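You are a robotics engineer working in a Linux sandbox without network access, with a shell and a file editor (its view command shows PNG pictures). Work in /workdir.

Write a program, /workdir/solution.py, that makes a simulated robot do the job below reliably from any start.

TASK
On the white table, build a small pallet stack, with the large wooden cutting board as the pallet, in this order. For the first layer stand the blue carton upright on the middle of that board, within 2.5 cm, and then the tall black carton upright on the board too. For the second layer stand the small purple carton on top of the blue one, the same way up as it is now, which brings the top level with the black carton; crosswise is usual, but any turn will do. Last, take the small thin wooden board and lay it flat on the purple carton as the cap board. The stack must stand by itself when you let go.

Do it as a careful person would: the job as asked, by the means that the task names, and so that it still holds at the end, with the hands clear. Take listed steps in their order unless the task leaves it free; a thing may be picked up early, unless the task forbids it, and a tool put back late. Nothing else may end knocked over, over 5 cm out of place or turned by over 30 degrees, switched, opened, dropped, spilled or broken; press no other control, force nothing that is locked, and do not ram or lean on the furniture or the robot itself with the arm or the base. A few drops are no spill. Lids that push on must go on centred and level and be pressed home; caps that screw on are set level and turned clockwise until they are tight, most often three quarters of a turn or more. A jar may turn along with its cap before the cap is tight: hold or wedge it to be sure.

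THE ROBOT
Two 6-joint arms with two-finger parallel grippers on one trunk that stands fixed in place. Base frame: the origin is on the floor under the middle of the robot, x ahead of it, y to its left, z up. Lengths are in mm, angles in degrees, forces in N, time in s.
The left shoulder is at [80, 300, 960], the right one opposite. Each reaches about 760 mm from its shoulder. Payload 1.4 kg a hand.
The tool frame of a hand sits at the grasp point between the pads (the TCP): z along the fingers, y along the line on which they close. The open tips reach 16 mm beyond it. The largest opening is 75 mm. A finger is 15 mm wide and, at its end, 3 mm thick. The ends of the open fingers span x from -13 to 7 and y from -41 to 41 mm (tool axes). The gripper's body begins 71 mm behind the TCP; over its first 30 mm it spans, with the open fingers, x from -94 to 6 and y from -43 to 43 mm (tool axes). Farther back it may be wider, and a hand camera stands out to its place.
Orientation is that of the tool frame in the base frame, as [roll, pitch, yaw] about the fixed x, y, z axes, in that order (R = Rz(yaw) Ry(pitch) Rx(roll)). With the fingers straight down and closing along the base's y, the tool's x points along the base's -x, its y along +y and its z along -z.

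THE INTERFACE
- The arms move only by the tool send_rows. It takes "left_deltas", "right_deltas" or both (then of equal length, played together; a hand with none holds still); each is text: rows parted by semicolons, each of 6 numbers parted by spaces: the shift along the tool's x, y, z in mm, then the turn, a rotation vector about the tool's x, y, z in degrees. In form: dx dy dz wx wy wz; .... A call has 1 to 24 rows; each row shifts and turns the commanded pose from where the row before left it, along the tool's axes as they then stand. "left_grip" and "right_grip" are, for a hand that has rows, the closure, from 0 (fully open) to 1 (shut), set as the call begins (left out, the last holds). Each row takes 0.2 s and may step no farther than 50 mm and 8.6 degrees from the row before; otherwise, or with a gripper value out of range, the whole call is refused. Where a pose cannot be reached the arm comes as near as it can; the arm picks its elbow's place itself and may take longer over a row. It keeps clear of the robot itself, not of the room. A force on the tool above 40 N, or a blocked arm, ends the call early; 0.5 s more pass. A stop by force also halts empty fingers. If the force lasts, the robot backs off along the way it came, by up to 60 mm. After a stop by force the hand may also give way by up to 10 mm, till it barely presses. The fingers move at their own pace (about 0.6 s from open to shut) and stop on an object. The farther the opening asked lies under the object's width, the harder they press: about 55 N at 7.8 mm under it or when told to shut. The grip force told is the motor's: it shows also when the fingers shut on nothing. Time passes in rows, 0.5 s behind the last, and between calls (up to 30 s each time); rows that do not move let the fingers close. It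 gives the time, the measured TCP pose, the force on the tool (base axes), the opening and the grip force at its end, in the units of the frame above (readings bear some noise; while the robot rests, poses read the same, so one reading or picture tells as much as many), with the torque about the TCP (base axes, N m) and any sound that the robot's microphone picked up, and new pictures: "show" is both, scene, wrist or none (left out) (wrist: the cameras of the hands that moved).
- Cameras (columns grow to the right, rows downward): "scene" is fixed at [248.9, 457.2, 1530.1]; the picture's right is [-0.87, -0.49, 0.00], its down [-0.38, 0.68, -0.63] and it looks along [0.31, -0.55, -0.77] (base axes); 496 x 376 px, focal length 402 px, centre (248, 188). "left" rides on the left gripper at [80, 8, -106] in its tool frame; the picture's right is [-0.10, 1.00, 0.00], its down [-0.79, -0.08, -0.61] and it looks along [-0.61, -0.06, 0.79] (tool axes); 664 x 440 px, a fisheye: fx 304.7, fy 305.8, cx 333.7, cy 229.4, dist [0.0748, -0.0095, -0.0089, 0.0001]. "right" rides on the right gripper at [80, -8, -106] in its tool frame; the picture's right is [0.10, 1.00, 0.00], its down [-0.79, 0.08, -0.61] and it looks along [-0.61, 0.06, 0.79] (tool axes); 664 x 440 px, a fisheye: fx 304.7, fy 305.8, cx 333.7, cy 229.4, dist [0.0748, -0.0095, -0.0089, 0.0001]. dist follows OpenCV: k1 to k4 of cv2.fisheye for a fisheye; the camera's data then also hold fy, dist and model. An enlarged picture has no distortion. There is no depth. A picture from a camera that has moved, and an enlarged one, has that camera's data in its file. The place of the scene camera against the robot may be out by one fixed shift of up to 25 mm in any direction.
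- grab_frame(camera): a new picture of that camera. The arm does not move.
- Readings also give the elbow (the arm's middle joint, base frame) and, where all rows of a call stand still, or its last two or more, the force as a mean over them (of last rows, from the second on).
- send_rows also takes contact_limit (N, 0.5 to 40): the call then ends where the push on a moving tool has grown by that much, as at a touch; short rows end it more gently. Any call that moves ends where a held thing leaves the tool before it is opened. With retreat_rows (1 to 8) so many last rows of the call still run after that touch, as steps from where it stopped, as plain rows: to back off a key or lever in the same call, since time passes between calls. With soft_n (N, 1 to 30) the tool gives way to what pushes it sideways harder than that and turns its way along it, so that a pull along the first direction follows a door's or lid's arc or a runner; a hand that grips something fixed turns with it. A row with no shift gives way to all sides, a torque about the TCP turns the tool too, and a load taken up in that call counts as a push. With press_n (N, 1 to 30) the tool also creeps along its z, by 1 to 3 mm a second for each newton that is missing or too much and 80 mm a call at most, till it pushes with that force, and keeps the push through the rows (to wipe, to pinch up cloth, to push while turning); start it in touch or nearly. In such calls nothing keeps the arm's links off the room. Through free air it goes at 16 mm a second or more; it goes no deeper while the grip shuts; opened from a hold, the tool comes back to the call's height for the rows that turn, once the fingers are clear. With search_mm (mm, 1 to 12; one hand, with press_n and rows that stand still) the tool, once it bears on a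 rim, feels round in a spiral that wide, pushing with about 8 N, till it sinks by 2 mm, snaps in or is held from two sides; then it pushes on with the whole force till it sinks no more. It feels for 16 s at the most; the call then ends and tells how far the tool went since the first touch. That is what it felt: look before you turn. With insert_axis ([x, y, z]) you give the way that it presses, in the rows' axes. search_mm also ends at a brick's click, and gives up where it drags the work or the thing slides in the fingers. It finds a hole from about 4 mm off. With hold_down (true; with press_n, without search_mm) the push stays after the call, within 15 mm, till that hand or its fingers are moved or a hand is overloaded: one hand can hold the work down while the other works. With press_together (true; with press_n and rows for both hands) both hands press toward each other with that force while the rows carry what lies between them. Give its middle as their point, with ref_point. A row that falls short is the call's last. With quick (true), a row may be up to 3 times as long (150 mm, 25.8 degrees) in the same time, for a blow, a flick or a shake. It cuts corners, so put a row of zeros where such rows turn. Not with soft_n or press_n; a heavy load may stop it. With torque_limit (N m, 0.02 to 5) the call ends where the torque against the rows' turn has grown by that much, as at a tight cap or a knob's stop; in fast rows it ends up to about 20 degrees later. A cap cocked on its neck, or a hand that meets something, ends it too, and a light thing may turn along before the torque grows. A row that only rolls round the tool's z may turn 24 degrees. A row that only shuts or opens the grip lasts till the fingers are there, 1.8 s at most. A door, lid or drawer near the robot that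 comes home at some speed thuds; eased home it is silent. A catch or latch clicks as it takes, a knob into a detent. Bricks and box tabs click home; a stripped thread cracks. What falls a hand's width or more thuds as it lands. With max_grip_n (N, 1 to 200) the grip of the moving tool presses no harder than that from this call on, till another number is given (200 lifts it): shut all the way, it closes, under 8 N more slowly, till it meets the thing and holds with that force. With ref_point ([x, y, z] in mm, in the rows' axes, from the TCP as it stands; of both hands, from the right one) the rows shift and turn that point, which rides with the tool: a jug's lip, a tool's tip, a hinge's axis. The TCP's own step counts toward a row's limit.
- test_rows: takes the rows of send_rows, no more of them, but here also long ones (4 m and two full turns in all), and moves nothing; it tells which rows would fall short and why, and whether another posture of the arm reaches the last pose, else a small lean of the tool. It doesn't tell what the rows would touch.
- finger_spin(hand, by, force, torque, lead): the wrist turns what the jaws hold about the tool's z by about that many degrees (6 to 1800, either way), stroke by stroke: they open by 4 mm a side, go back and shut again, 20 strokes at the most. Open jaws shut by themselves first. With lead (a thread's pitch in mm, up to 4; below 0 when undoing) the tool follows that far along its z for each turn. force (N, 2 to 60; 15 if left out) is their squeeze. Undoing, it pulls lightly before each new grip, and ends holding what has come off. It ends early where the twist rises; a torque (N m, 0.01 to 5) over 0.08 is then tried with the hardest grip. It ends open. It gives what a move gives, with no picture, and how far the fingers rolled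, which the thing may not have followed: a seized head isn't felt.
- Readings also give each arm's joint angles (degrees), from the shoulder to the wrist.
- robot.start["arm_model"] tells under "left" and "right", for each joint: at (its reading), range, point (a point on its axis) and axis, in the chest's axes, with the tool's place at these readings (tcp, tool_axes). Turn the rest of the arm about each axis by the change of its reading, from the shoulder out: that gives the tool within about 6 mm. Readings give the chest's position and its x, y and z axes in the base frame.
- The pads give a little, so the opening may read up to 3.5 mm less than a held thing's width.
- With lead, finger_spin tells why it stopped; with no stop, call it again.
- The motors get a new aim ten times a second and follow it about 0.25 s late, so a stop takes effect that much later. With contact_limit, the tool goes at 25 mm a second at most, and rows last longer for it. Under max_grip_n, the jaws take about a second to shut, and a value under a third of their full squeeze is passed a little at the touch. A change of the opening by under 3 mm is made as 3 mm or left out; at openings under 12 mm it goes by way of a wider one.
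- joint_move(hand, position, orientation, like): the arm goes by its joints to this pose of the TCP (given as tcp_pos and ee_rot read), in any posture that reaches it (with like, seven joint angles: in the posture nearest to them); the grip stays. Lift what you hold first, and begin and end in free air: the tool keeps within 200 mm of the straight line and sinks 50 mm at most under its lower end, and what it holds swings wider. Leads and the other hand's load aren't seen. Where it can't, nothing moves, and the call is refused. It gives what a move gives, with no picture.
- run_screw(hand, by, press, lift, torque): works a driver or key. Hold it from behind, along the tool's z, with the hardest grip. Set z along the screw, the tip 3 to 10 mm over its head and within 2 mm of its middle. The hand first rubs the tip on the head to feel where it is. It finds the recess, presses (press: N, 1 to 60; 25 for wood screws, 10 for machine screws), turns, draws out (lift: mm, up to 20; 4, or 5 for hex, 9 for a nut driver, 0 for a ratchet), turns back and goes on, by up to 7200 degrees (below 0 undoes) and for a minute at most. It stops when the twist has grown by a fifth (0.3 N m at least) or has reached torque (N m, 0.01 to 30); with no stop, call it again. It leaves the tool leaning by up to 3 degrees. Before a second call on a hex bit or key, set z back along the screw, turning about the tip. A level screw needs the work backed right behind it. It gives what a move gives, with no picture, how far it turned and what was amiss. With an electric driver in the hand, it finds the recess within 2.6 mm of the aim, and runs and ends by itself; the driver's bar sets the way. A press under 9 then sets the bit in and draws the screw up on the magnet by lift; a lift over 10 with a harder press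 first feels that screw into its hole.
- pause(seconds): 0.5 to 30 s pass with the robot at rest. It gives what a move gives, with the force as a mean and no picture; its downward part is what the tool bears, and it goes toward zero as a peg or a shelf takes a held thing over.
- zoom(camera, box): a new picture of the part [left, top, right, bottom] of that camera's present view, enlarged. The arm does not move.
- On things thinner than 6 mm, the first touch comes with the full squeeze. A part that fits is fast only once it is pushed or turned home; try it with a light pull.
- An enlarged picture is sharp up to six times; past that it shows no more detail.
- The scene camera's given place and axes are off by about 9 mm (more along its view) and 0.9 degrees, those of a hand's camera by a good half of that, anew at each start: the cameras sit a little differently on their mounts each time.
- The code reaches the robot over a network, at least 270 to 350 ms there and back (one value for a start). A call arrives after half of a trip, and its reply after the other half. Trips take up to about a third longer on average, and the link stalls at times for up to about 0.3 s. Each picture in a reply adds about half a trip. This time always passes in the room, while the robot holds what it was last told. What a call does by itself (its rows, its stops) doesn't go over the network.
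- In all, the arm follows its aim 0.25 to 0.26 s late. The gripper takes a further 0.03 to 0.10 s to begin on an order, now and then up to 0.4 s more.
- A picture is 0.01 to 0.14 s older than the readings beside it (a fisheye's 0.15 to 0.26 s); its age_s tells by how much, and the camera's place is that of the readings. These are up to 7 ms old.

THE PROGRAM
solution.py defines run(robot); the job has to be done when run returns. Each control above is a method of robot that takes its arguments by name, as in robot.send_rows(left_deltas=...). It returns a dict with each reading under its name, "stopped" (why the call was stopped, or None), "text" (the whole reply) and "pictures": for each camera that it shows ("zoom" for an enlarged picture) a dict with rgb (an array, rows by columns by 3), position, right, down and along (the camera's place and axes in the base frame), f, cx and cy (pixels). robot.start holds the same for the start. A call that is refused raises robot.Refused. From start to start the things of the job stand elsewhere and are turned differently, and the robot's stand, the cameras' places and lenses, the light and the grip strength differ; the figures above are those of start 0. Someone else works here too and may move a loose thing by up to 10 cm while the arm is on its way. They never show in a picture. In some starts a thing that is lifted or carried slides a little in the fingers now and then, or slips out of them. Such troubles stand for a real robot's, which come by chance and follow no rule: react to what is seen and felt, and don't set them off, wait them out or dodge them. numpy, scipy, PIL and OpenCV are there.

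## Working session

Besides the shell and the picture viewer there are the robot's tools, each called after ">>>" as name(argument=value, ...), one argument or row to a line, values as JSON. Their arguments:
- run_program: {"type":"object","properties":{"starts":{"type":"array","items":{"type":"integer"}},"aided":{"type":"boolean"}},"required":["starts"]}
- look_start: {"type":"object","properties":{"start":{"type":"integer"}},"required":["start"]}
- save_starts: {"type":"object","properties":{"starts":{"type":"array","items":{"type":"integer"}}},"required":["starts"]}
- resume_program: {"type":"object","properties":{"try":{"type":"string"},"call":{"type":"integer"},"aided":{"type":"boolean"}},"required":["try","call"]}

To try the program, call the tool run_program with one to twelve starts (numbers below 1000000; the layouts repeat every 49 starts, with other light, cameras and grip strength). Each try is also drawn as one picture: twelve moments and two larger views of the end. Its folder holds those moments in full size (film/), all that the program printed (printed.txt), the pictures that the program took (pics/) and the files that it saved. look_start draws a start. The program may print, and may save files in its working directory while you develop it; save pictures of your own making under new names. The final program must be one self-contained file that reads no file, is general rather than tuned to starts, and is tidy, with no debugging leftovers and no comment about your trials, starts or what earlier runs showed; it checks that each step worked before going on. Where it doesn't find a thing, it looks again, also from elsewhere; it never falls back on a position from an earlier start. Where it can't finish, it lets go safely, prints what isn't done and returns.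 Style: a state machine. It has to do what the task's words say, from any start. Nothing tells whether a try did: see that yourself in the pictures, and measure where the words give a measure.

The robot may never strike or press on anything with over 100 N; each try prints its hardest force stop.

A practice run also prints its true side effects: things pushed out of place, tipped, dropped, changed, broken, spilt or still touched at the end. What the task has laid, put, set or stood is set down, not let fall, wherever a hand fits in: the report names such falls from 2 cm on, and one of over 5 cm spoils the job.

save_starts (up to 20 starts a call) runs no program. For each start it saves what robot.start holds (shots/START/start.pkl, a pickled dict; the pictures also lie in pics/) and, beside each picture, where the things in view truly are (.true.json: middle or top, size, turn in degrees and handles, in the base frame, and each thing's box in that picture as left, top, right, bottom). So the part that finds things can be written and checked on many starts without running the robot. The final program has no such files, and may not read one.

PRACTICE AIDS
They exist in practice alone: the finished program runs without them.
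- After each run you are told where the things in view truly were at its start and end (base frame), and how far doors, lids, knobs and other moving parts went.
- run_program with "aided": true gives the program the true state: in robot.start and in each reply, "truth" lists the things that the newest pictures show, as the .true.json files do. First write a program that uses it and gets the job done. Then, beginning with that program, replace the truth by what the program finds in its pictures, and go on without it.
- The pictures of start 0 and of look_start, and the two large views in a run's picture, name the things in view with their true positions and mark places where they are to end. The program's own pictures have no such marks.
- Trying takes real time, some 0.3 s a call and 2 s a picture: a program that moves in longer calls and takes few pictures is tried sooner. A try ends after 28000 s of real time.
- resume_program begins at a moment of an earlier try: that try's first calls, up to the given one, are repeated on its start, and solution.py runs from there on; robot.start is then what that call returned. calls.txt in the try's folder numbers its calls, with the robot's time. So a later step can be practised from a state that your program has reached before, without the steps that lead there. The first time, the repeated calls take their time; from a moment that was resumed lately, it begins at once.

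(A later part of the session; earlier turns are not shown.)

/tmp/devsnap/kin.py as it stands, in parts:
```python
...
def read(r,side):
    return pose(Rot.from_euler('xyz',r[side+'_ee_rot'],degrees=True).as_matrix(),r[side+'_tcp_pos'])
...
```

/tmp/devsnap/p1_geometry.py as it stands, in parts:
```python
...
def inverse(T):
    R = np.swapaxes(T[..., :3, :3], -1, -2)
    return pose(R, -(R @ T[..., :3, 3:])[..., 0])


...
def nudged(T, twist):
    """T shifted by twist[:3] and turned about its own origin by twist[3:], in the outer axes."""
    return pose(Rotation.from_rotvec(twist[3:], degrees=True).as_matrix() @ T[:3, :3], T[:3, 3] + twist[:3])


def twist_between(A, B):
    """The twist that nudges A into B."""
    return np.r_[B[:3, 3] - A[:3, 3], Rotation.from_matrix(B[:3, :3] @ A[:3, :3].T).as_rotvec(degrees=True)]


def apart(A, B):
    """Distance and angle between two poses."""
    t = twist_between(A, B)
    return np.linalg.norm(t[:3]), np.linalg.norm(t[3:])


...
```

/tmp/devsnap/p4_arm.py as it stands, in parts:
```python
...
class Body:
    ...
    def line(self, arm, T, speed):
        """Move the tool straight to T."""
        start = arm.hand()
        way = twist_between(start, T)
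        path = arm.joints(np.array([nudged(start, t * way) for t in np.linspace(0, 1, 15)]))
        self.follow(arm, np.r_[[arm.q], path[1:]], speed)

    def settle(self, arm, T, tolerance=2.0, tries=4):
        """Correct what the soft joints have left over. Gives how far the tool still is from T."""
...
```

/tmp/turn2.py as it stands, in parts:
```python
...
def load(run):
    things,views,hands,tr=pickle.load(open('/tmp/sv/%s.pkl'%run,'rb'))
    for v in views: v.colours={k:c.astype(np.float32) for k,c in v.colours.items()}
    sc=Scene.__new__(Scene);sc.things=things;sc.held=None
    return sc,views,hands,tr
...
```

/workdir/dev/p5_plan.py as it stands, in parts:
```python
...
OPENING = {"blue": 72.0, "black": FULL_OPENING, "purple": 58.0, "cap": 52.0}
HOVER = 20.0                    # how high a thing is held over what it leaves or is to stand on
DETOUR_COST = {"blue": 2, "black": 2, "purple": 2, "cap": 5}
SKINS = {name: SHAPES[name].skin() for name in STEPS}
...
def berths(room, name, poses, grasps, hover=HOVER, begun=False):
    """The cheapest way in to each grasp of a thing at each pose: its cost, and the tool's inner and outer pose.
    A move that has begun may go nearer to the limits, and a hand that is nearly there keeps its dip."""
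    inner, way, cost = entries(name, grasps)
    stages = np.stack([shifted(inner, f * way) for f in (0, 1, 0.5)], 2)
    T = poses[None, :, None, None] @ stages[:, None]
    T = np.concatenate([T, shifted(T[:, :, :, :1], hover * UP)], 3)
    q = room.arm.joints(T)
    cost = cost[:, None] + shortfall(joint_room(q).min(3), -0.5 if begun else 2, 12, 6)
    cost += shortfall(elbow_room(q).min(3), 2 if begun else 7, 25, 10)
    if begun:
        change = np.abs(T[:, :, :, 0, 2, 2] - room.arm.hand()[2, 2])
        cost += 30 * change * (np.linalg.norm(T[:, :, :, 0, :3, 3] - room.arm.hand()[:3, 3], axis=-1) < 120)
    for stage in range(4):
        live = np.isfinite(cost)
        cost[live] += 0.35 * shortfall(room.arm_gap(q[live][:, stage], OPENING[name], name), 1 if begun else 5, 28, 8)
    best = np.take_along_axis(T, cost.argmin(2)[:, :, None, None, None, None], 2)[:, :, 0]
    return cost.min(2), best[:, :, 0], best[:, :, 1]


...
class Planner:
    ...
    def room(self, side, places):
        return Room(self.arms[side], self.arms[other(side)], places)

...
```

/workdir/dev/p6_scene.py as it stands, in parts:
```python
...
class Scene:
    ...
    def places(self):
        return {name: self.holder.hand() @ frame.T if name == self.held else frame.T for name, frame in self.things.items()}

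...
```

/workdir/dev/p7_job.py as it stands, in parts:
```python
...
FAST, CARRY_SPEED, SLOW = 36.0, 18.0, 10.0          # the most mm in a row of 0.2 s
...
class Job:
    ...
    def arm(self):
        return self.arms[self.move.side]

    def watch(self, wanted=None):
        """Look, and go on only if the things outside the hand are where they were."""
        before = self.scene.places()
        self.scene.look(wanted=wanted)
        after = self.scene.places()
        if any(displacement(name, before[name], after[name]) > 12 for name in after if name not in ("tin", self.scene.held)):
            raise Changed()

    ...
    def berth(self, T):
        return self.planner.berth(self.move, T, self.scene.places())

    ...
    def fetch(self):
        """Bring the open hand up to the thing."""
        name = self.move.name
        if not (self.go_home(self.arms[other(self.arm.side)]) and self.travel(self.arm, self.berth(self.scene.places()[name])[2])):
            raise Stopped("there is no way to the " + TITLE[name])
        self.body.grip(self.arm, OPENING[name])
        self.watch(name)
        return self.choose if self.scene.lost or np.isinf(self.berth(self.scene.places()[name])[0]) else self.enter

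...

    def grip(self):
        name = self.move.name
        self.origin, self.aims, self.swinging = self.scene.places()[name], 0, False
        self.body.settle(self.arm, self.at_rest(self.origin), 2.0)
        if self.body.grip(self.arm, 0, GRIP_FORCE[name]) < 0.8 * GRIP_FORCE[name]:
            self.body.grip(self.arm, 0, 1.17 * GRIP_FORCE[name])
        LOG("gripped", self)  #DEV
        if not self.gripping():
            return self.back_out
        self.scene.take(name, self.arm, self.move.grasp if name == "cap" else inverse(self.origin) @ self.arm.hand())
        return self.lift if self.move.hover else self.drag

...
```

```bash
cd /workdir && python3 - <<'E'
p='dev/p5_plan.py';s=open(p).read()
old=s[s.index("    if begun:\n        change"):s.index("    for stage in range(4):")]
new='''    if begun:
        hand = room.arm.hand()
        distance = np.linalg.norm(T[:, :, :, :2, :3, 3] - hand[:3, 3], axis=-1)
        cost += 30 * np.abs(T[:, :, :, 0, 2, 2] - hand[2, 2]) * (distance[..., 0] < 120)
        cost -= 3 * (distance[..., 1] < NEAR) * (room.arm.opening > OPENING[name] - 3)
'''
s=s.replace(old,new)
s=s.replace("and a hand that is nearly there keeps its dip.","and a hand that is nearly there keeps its dip and its way in.")
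s=s.replace('''DETOUR_COST =''','''NEAR = 25.0                     # how close to the outer pose of a way in a hand counts as being there
DETOUR_COST =''',1)
open(p,'w').write(s)
p='dev/p7_job.py';s=open(p).read()
old=s[s.index("        return self.choose if self.scene.lost or np.isinf(self.berth"):s.index("    def grip(self):")]
new='''        cost, _, outer = self.berth(self.scene.places()[name])
        return self.choose if self.scene.lost or np.isinf(cost) or apart(self.arm.hand(), outer)[0] > NEAR else self.enter

    def enter(self):
        """Slide the fingers round it, with a look just before they reach it and one when they are there."""
        name, start = self.move.name, self.scene.places()[self.move.name]
        _, inner, outer = self.berth(start)
        way = twist_between(outer, inner)
        try:
            for share, look in ((0.15, True), (0.5, False), (1, True)):
                T = self.scene.places()[name] @ inverse(start) @ nudged(outer, share * way)
                self.body.line(self.arm, T, SLOW)
                self.body.settle(self.arm, T, 2.5)
                if look:
                    self.watch()
        except Changed:
            self.body.line(self.arm, outer, SLOW)
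            return self.choose
        return self.grip

'''
s=s.replace(old,new)
open(p,'w').write(s)
E
sed -n '/^def berths/,/^# ---/p' dev/p5_plan.py; sed -n '/def fetch/,/def back_out/p' dev/p7_job.py
python3 - <<'E'
# how far the hand was from the first entry pose in recorded runs
import sys,glob,re,pickle,numpy as np
out=[]
for d in sorted(glob.glob('/workdir/runs/03[267]_*')+glob.glob('/workdir/runs/028_*')):
    tr=open(d+'/trace.txt').read();L=pickle.load(open(d+'/log.pkl','rb'))
    for m in re.finditer(r'\[(\d+)\][^\n]*\nenter',tr):
        i=int(m[1]);k=L[i+1][1];side='left' if 'left_deltas' in k else 'right'
        if side+'_tcp_pos' in L[i+1][2]: out.append(np.linalg.norm(np.subtract(L[i+1][2][side+'_tcp_pos'],L[i-1][2][side+'_tcp_pos'])))
out=np.array(out);print(len(out),np.percentile(out,[10,50,90,95,99]).round(),np.sort(out)[-15:].round())
E
```

```text
def berths(room, name, poses, grasps, hover=HOVER, begun=False):
    """The cheapest way in to each grasp of a thing at each pose: its cost, and the tool's inner and outer pose.
    A move that has begun may go nearer to the limits, and a hand that is nearly there keeps its dip and its way in."""
    inner, way, cost = entries(name, grasps)
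    stages = np.stack([shifted(inner, f * way) for f in (0, 1, 0.5)], 2)
    T = poses[None, :, None, None] @ stages[:, None]
    T = np.concatenate([T, shifted(T[:, :, :, :1], hover * UP)], 3)
    q = room.arm.joints(T)
    cost = cost[:, None] + shortfall(joint_room(q).min(3), -0.5 if begun else 2, 12, 6)
    cost += shortfall(elbow_room(q).min(3), 2 if begun else 7, 25, 10)
    if begun:
        hand = room.arm.hand()
        distance = np.linalg.norm(T[:, :, :, :2, :3, 3] - hand[:3, 3], axis=-1)
        cost += 30 * np.abs(T[:, :, :, 0, 2, 2] - hand[2, 2]) * (distance[..., 0] < 120)
        cost -= 3 * (distance[..., 1] < NEAR) * (room.arm.opening > OPENING[name] - 3)
    for stage in range(4):
        live = np.isfinite(cost)
        cost[live] += 0.35 * shortfall(room.arm_gap(q[live][:, stage], OPENING[name], name), 1 if begun else 5, 28, 8)
    best = np.take_along_axis(T, cost.argmin(2)[:, :, None, None, None, None], 2)[:, :, 0]
    return cost.min(2), best[:, :, 0], best[:, :, 1]


# ---------------------------------------------------------------- places
    def fetch(self):
        """Bring the open hand up to the thing."""
        name = self.move.name
        if not (self.go_home(self.arms[other(self.arm.side)]) and self.travel(self.arm, self.berth(self.scene.places()[name])[2])):
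            raise Stopped("there is no way to the " + TITLE[name])
        self.body.grip(self.arm, OPENING[name])
        self.watch(name)
        cost, _, outer = self.berth(self.scene.places()[name])
        return self.choose if self.scene.lost or np.isinf(cost) or apart(self.arm.hand(), outer)[0] > NEAR else self.enter

    def enter(self):
        """Slide the fingers round it, with a look just before they reach it and one when they are there."""
        name, start = self.move.name, self.scene.places()[self.move.name]
        _, inner, outer = self.berth(start)
        way = twist_between(outer, inner)
        try:
            for share, look in ((0.15, True), (0.5, False), (1, True)):
                T = self.scene.places()[name] @ inverse(start) @ nudged(outer, share * way)
                self.body.line(self.arm, T, SLOW)
                self.body.settle(self.arm, T, 2.5)
                if look:
                    self.watch()
        except Changed:
            self.body.line(self.arm, outer, SLOW)
            return self.choose
        return self.grip

    def grip(self):
        name = self.move.name
        self.origin, self.aims, self.swinging = self.scene.places()[name], 0, False
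        self.body.settle(self.arm, self.at_rest(self.origin), 2.0)
        if self.body.grip(self.arm, 0, GRIP_FORCE[name]) < 0.8 * GRIP_FORCE[name]:
            self.body.grip(self.arm, 0, 1.17 * GRIP_FORCE[name])
        LOG("gripped", self)  #DEV
        if not self.gripping():
            return self.back_out
        self.scene.take(name, self.arm, self.move.grasp if name == "cap" else inverse(self.origin) @ self.arm.hand())
        return self.lift if self.move.hover else self.drag

    def back_out(self):
144 [ 9. 13. 19. 45. 65.] [19. 20. 20. 20. 33. 35. 42. 46. 48. 59. 62. 62. 65. 66. 83.]
```

```bash
cd /workdir; ls; ls runs | tail -20; wc -l dev/p*.py solution.py
```

```text
dev
dev_bak_013
dev_bak_014
dev_bak_015
dev_bak_018
dev_bak_024
dev_bak_028
dev_bak_032
pics
runs
shots
solution.py
solution_019.bak
solution_023.bak
solution_024.bak
solution_033.bak
start0
tools
view
034_start43
034_start44
034_start45
034_start46
034_start47
034_start48
036_start139
036_start188
036_start237
036_start286
036_start41
036_start43
036_start90
036_start92
037_start139
037_start335
037_start384
037_start433
037_start482
037_start531
   184 dev/p1_geometry.py
   124 dev/p2_robot.py
   337 dev/p3_vision.py
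   220 dev/p4_arm.py
   567 dev/p5_plan.py
   333 dev/p6_scene.py
   408 dev/p7_job.py
    57 dev/perc.py
  2151 solution.py
  4381 total
```

```bash
cd /workdir; cat dev/p7*.py
```

```text
from p6_scene import *  #DEV


# ---------------------------------------------------------------- the job

FAST, CARRY_SPEED, SLOW = 36.0, 18.0, 10.0          # the most mm in a row of 0.2 s
LEG = 5                                             # states of a route, some 12 mm apart, between two looks
GRIP_FORCE = {"blue": 15.0, "black": 15.0, "purple": 15.0, "cap": 45.0}         # the cartons are held gently
WEIGHT = {"blue": 5.8, "black": 4.7, "purple": 5.3, "cap": 3.0}
WIDTH = {"blue": 50.0, "black": 60.0, "purple": 40.0, "cap": 10.0}
MOST_OFFSET = {"blue": 20.0, "black": np.inf, "purple": 13.0, "cap": 17.0}      # from the middle of the support
TITLE = {"blue": "blue carton", "black": "black carton", "purple": "purple carton", "cap": "cap board",
         "pallet": "large board", "tin": "tin", "table": "table"}
MOST_MOVES, MOST_MISHAPS, MOST_SURVEYS, MOST_REGRIPS, MOST_DEAD_ENDS = 32, 10, 3, 3, 6
# Tool poses from which a hand surveys the table, as for the left one: x, y, z, heading, tilt.
VANTAGES = np.array([(420, 300, 1025, -62, 30), (390, 200, 1030, -10, 22), (350, 20, 1020, 15, 30), (520, 170, 1060, -25, 45)])
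SECOND_THOUGHT = np.array([15, 45, 12, 9, -7])      # how the vantages differ in each further survey


class Changed(Exception):
    """Something stands elsewhere than was planned for."""


def vantage_poses(side, vantages):
    return [pose(tool_axes(SIDES[side] * heading, tilt), (x, SIDES[side] * y, z)) for x, y, z, heading, tilt in vantages]


class Job:
    """The state machine. Each state is a method that gives the next one."""

    def __init__(self, robot):
        self.robot, self.body = robot, Body(robot)
        self.arms = self.body.arms
        self.scene = Scene(self.body)
        self.planner = Planner(self.arms)
        self.move = self.origin = self.course = None
        self.way = np.zeros((0, 6))     # the states through which the load has still to go
        self.moves = self.mishaps = self.surveys = self.aims = self.dead_ends = 0
        self.passed = ()                # the steps that have been checked and found good
        self.served = []                # for each finished move aside, the thing for which it made way
        self.regripped = []             # the things that were put down for a better hold
        self.swinging = False           # whether the held thing is left to swing back as it is set down
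        self.quitting = None            # why the job is being given up

    def run(self):
        state = self.survey
        while state:
            LOG(state.__name__, self)  #DEV
            try:
                state = state()
            except Changed:
                state = self.aim if self.scene.held else self.choose
            except (Stopped, self.robot.Refused) as stop:
                print("Interrupted:", stop)
                LOG("stopped " + str(stop), self)  #DEV
                self.mishaps += 1
                if self.mishaps >= MOST_MISHAPS:
                    self.quitting = "the arm was stopped too often"
                state = self.recover if self.mishaps < MOST_MISHAPS + 6 else self.report

    # ---- helpers

    @property
    def arm(self):
        return self.arms[self.move.side]

    def watch(self, wanted=None):
        """Look, and go on only if the things outside the hand are where they were."""
        before = self.scene.places()
        self.scene.look(wanted=wanted)
        after = self.scene.places()
        if any(displacement(name, before[name], after[name]) > 12 for name in after if name not in ("tin", self.scene.held)):
            raise Changed()

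    def travel(self, arm, T):
        """Take an empty hand to T, in short legs with a look between them where it is near things. False if there is no way."""
        course = Course(self.planner.room(arm.side, self.scene.places()))
        route = course.route(arm.q, [arm.joints(T)]) or []
        loose = [solid for name, solid in course.room.solids.items() if name not in ("table", "pallet")]
        blind = 0
        for a, b in zip(route, route[1:]):
            path = course.between(a, b)[1:]
            near = np.r_[gap(loose, *body_balls(arm, path, arm.opening)) < 90, True]
            while len(path):
                if near[:min(LEG, len(path))].any() and blind >= LEG - 1:
                    self.watch()
                    blind = 0
                count = min(max(LEG, near.argmax()), len(path))
                self.body.follow(arm, np.r_[[arm.q], path[:count]], FAST)
                path, near, blind = path[count:], near[count:], blind + count
        return bool(route)

    def go_home(self, arm):
        return apart(arm.hand(), watch_pose(arm.side))[0] < 40 or self.travel(arm, watch_pose(arm.side))

    def fault(self, name):
        """What keeps a thing from counting as stacked, or None. One that has passed gets slack for errors of sight."""
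        places, support = self.scene.places(), SUPPORT[name]
        if name not in places or name in self.scene.lost:
            return "was not found"
        T = places[name]
        if name == self.scene.held or lean_of(T) > 5 or bearer_of(name, T, places) != support:
            return "is not in place on the " + TITLE[support]
        offset, slack = np.linalg.norm(T[:2, 3] - places[support][:2, 3]), 4 * (name in self.passed)
        overhangs = support == "pallet" and not within(support, places[support], name, T, -3 * slack)
        if overhangs or offset > MOST_OFFSET[name] + slack:
            return "is too far off the middle of the " + TITLE[support]
        return None

    def berth(self, T):
        return self.planner.berth(self.move, T, self.scene.places())

    def at_rest(self, T):
        """The tool pose at which the thing in its grasp rests at T."""
        places, name = self.scene.places(), self.move.name
        bearer = bearer_of(name, T, places)
        return resting(name, self.berth(T)[1], self.move.grasp, bearer, places[bearer])

    def lifted(self, T):
        """The thing's pose when it is held just over T."""
        return shifted(self.at_rest(T), HOVER * UP) @ inverse(self.move.grasp)

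    def find_way(self, start):
        """Plan how the thing goes from this pose to just over the move's target. False if there is no way."""
        self.course = LoadedCourse(self.planner.room(self.move.side, self.scene.places()), self.move.name, self.move.grasp)
        route = self.course.route_between(start, self.lifted(self.move.target), self.way)
        if route:
            self.way = np.concatenate([self.course.between(a, b)[1:] for a, b in zip(route, route[1:])])
        return bool(route)

    def gripping(self):
        return abs(self.arm.opening - WIDTH[self.move.name] + 1) < 5

    def bear_load(self):
        self.arm.bear(WEIGHT[self.move.name], inverse(self.scene.grasp())[:3, 3])

    def open_hand(self):
        """Stop bearing the thing, so that it sinks till it rests; then open the fingers."""
        for _ in range(4):
            start = self.arm.hand()
            self.arm.bear(0)
            self.body.line(self.arm, start, SLOW)
            if self.arm.hand()[2, 3] > start[2, 3] - 4.5:
                break
        LOG("unloaded", self)  #DEV
        self.body.grip(self.arm, OPENING[self.move.name])
        self.scene.release()
        LOG("released", self)  #DEV

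    def hold(self):
        """The grasp to reckon with: as it is seen, or as it will be once the thing has swung back between the fingers."""
        T, hand = self.scene.places()[self.move.name], self.arm.hand()
        return inverse(levelled(T, hand[:3, 3]) if self.swinging else T) @ hand

    def check_load(self):
        """Look at the load and all else. True if it lies in the hand as the move expects."""
        if not self.gripping():
            raise Stopped("the %s has left the hand" % TITLE[self.move.name])
        self.watch()
        return displacement(self.move.name, inverse(self.move.grasp), inverse(self.hold())) < 8

    def slipping(self):
        """Whether the thing has slid so far that it should be carried and lifted as little as can be."""
        return purchase(self.move.name, self.scene.grasp()) < 15

    def to_go(self):
        """The level distance from the thing to its target."""
        return np.linalg.norm((self.move.target - self.scene.places()[self.move.name])[:2, 3])

    def destinations(self):
        """The moves for the thing in the hand, from the one that was meant to the last resorts."""
        side, name, serves, places = self.move.side, self.move.name, self.move.serves, self.scene.places()
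        self.swinging = False
        if self.aims < 12 and self.slipping() and self.to_go() > 90 and self.regripped.count(name) < MOST_REGRIPS:
            self.regripped.append(name)
            self.aims = 12
        if not self.quitting and self.aims < 12:
            if not serves:
                yield from self.planner.direct(name, places, (side, self.hold()))
            yield from self.planner.asides(name, serves or name, places, (side, self.hold()))
        for self.swinging in (False, True):
            yield from self.planner.refuges(name, places, (side, self.hold()), self.origin)

    def feasible(self):
        """Whether there is a way for the hand to the move's thing, and for the thing to its target."""
        places = self.scene.places()
        if self.move.hover and not self.find_way(self.lifted(places[self.move.name])):
            return False
        outer = self.arm.joints(self.berth(places[self.move.name])[2])
        return Course(self.planner.room(self.move.side, places)).route(self.arm.q, [outer]) is not None

    # ---- states: looking round

    def survey(self):
        """Find all things, from the fixed camera and from several vantages of both hands."""
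        self.scene.forget()
        for arm in self.arms.values():
            if arm.hand()[2, 3] < 990:
                self.body.line(arm, pose(tool_axes(0, 15), np.r_[arm.hand()[:2, 3], 1005]), 22)
            self.go_home(arm)
        overview = self.scene.overview()
        shots = self.scene.shoot(*self.arms.values())
        for arm in self.arms.values():
            for T in vantage_poses(arm.side, VANTAGES + self.surveys * SECOND_THOUGHT):
                if self.travel(arm, T):
                    shots += self.scene.shoot(arm)
            self.go_home(arm)
        self.surveys += 1
        if self.scene.survey(overview, shots):
            return self.choose
        if self.surveys < MOST_SURVEYS:
            return self.survey
        self.quitting = "the things could not all be made out"
        return self.report

    def search(self):
        """Look all over the table for what has gone from its place, from one vantage after another."""
        for arm in self.arms.values():
            self.go_home(arm)
        self.scene.look(thorough=True)
        for arm in self.arms.values():
            for T in vantage_poses(arm.side, VANTAGES):
                if self.scene.lost and self.travel(arm, T):
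                    self.scene.look(thorough=True)
            self.go_home(arm)
        if self.scene.lost:
            self.quitting = "a thing is no longer to be found"
        return self.choose

    def choose(self):
        """Decide on the next move. Where there seems to be none, look again, and then allow tighter ones."""
        places = self.scene.places()
        name = next((n for n in STEPS if self.fault(n)), None)
        self.passed = STEPS[:STEPS.index(name)] if name else STEPS
        self.moves += 1
        if self.moves > MOST_MOVES:
            self.quitting = self.quitting or "too many moves were needed"
        if self.quitting or name is None:
            return self.withdraw
        if self.scene.lost:
            return self.search
        top = topmost(name, places)
        detoured, self.planner.bold = self.served.count(name) > 1, self.dead_ends > 1
        options = self.planner.options(name, places, detoured) if top == name else self.planner.refuges(top, places)
        for self.move in options:
            if self.feasible():
                return self.fetch
        self.dead_ends += 1
        if self.dead_ends >= MOST_DEAD_ENDS:
            self.quitting = "no safe way was found to move the " + TITLE[top]
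        return self.withdraw

    # ---- states: taking a thing

    def fetch(self):
        """Bring the open hand up to the thing."""
        name = self.move.name
        if not (self.go_home(self.arms[other(self.arm.side)]) and self.travel(self.arm, self.berth(self.scene.places()[name])[2])):
            raise Stopped("there is no way to the " + TITLE[name])
        self.body.grip(self.arm, OPENING[name])
        self.watch(name)
        cost, _, outer = self.berth(self.scene.places()[name])
        return self.choose if self.scene.lost or np.isinf(cost) or apart(self.arm.hand(), outer)[0] > NEAR else self.enter

    def enter(self):
        """Slide the fingers round it, with a look just before they reach it and one when they are there."""
        name, start = self.move.name, self.scene.places()[self.move.name]
        _, inner, outer = self.berth(start)
        way = twist_between(outer, inner)
        try:
            for share, look in ((0.15, True), (0.5, False), (1, True)):
                T = self.scene.places()[name] @ inverse(start) @ nudged(outer, share * way)
                self.body.line(self.arm, T, SLOW)
                self.body.settle(self.arm, T, 2.5)
                if look:
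                    self.watch()
        except Changed:
            self.body.line(self.arm, outer, SLOW)
            return self.choose
        return self.grip

    def grip(self):
        name = self.move.name
        self.origin, self.aims, self.swinging = self.scene.places()[name], 0, False
        self.body.settle(self.arm, self.at_rest(self.origin), 2.0)
        if self.body.grip(self.arm, 0, GRIP_FORCE[name]) < 0.8 * GRIP_FORCE[name]:
            self.body.grip(self.arm, 0, 1.17 * GRIP_FORCE[name])
        LOG("gripped", self)  #DEV
        if not self.gripping():
            return self.back_out
        self.scene.take(name, self.arm, self.move.grasp if name == "cap" else inverse(self.origin) @ self.arm.hand())
        return self.lift if self.move.hover else self.drag

    def back_out(self):
        """The fingers haven't met the sides that they should: open them, leave the way they came, and look again."""
        name, outer = self.move.name, self.berth(self.origin)[2]
        print("The fingers have missed the %s." % TITLE[name])
        if abs(self.arm.opening - 2 * SHAPES[name].half[0] + 1) < 4:        # its other sides: it stands crosswise
            self.scene.put(name, self.origin @ pose(turn(2, 90)))
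        self.body.grip(self.arm, OPENING[name])
        self.body.line(self.arm, outer, SLOW)
        self.scene.look()
        return self.choose

    def drag(self):
        self.body.line(self.arm, shifted(self.move.target @ self.move.grasp, 1.5 * UP), SLOW)
        return self.let_go

    def lift(self):
        start = self.arm.hand()
        self.bear_load()
        for height in (HOVER / 2, HOVER + 4):
            self.body.line(self.arm, shifted(start, height * UP), SLOW / 2)
        self.check_load()
        name = self.move.name
        if self.scene.places()[name][2, 3] < self.origin[2, 3] + 8 and self.regripped.count(name) < MOST_REGRIPS:
            self.regripped.append(name)
            self.move.target = self.origin
            return self.set_down
        return self.aim

    # ---- states: placing it

    def aim(self):
        """Choose the place and the way there, for the thing as it now lies in the hand."""
        self.aims += 1
        for self.move in self.destinations() if self.aims < 20 and self.mishaps < MOST_MISHAPS + 3 else ():
            if self.find_way(self.arm.hand() @ inverse(self.move.grasp)):
                return self.set_down if self.slipping() and self.to_go() < 8 else self.carry
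        return self.lower

    def carry(self):
        leg, self.way = self.way[:LEG], self.way[LEG:]
        self.body.follow(self.arm, np.r_[[self.arm.q], self.course.joints(leg)], CARRY_SPEED)
        if not self.check_load():
            return self.aim
        return self.carry if len(self.way) else self.set_down

    def set_down(self):
        """Lower the thing in steps, each aimed anew, till it is seen to rest on its place."""
        name = self.move.name
        bearer = bearer_of(name, self.move.target, self.course.room.places)
        on_bearer = inverse(self.course.room.places[bearer]) @ self.move.target
        for height, slack in ((8, -np.inf), (-1, 3.5), (-1.5, 5), (-2, 7)):
            self.move.grasp, self.move.target = self.hold(), self.scene.places()[bearer] @ on_bearer
            T = shifted(self.at_rest(self.move.target), height * UP)
            self.body.line(self.arm, T, SLOW / 2)
            self.body.settle(self.arm, T, 2.5, 2 if height > 0 else 1)
            self.check_load()
            miss = self.scene.places()[name][:3, 3] - (T @ inverse(self.move.grasp))[:3, 3] + height * UP
            if np.linalg.norm(miss[:2]) < 6 + self.aims / 2 and miss[2] < slack + self.aims / 4:
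                return self.let_go
        return self.aim

    def lower(self):
        """The last resort: straight down onto whatever is below."""
        name, places, drops = self.move.name, self.scene.places(), np.arange(0, 260, 2)
        skins = carry(shifted(places[name], -drops[:, None] * UP), SKINS[name])
        drop = drops[(gap(self.planner.room(self.move.side, places).without(name), skins) < 1).argmax()]
        self.body.line(self.arm, shifted(self.arm.hand(), -drop * UP), SLOW / 2)
        self.open_hand()
        self.scene.look()
        return self.choose

    def let_go(self):
        _, inner, outer = self.berth(self.move.target)
        self.served.append(self.move.serves)
        self.dead_ends = 0
        self.open_hand()
        self.body.settle(self.arm, inner, 4.0, 1)
        self.body.line(self.arm, outer, SLOW)
        self.scene.look()
        return self.choose

    # ---- states: mishaps and the end

    def recover(self):
        """After a stop: back off from what was met, or open a hand that has lost its thing, and look."""
        if self.scene.held and self.gripping():
            self.bear_load()
            self.body.back_off()
        elif self.move and self.arm.opening < OPENING[self.move.name] - 3:
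            self.open_hand()
        else:
            self.body.back_off()
        if not self.scene.things:
            return self.survey
        self.scene.look()
        return self.aim if self.scene.held else self.choose

    def withdraw(self):
        """Take both hands clear, and see once more how the stack stands."""
        for arm in self.arms.values():
            self.go_home(arm)
        self.scene.look()
        return self.choose if not self.quitting and any(self.fault(name) for name in STEPS) else self.report

    def report(self):
        faults = ["The %s %s." % (TITLE[name], self.fault(name)) for name in STEPS if self.fault(name)]
        print("Not done: %s." % self.quitting if faults else "The stack is built.", *faults)
        return None


LOG = lambda *a: None  #DEV


def run(robot):
    Job(robot).run()
```

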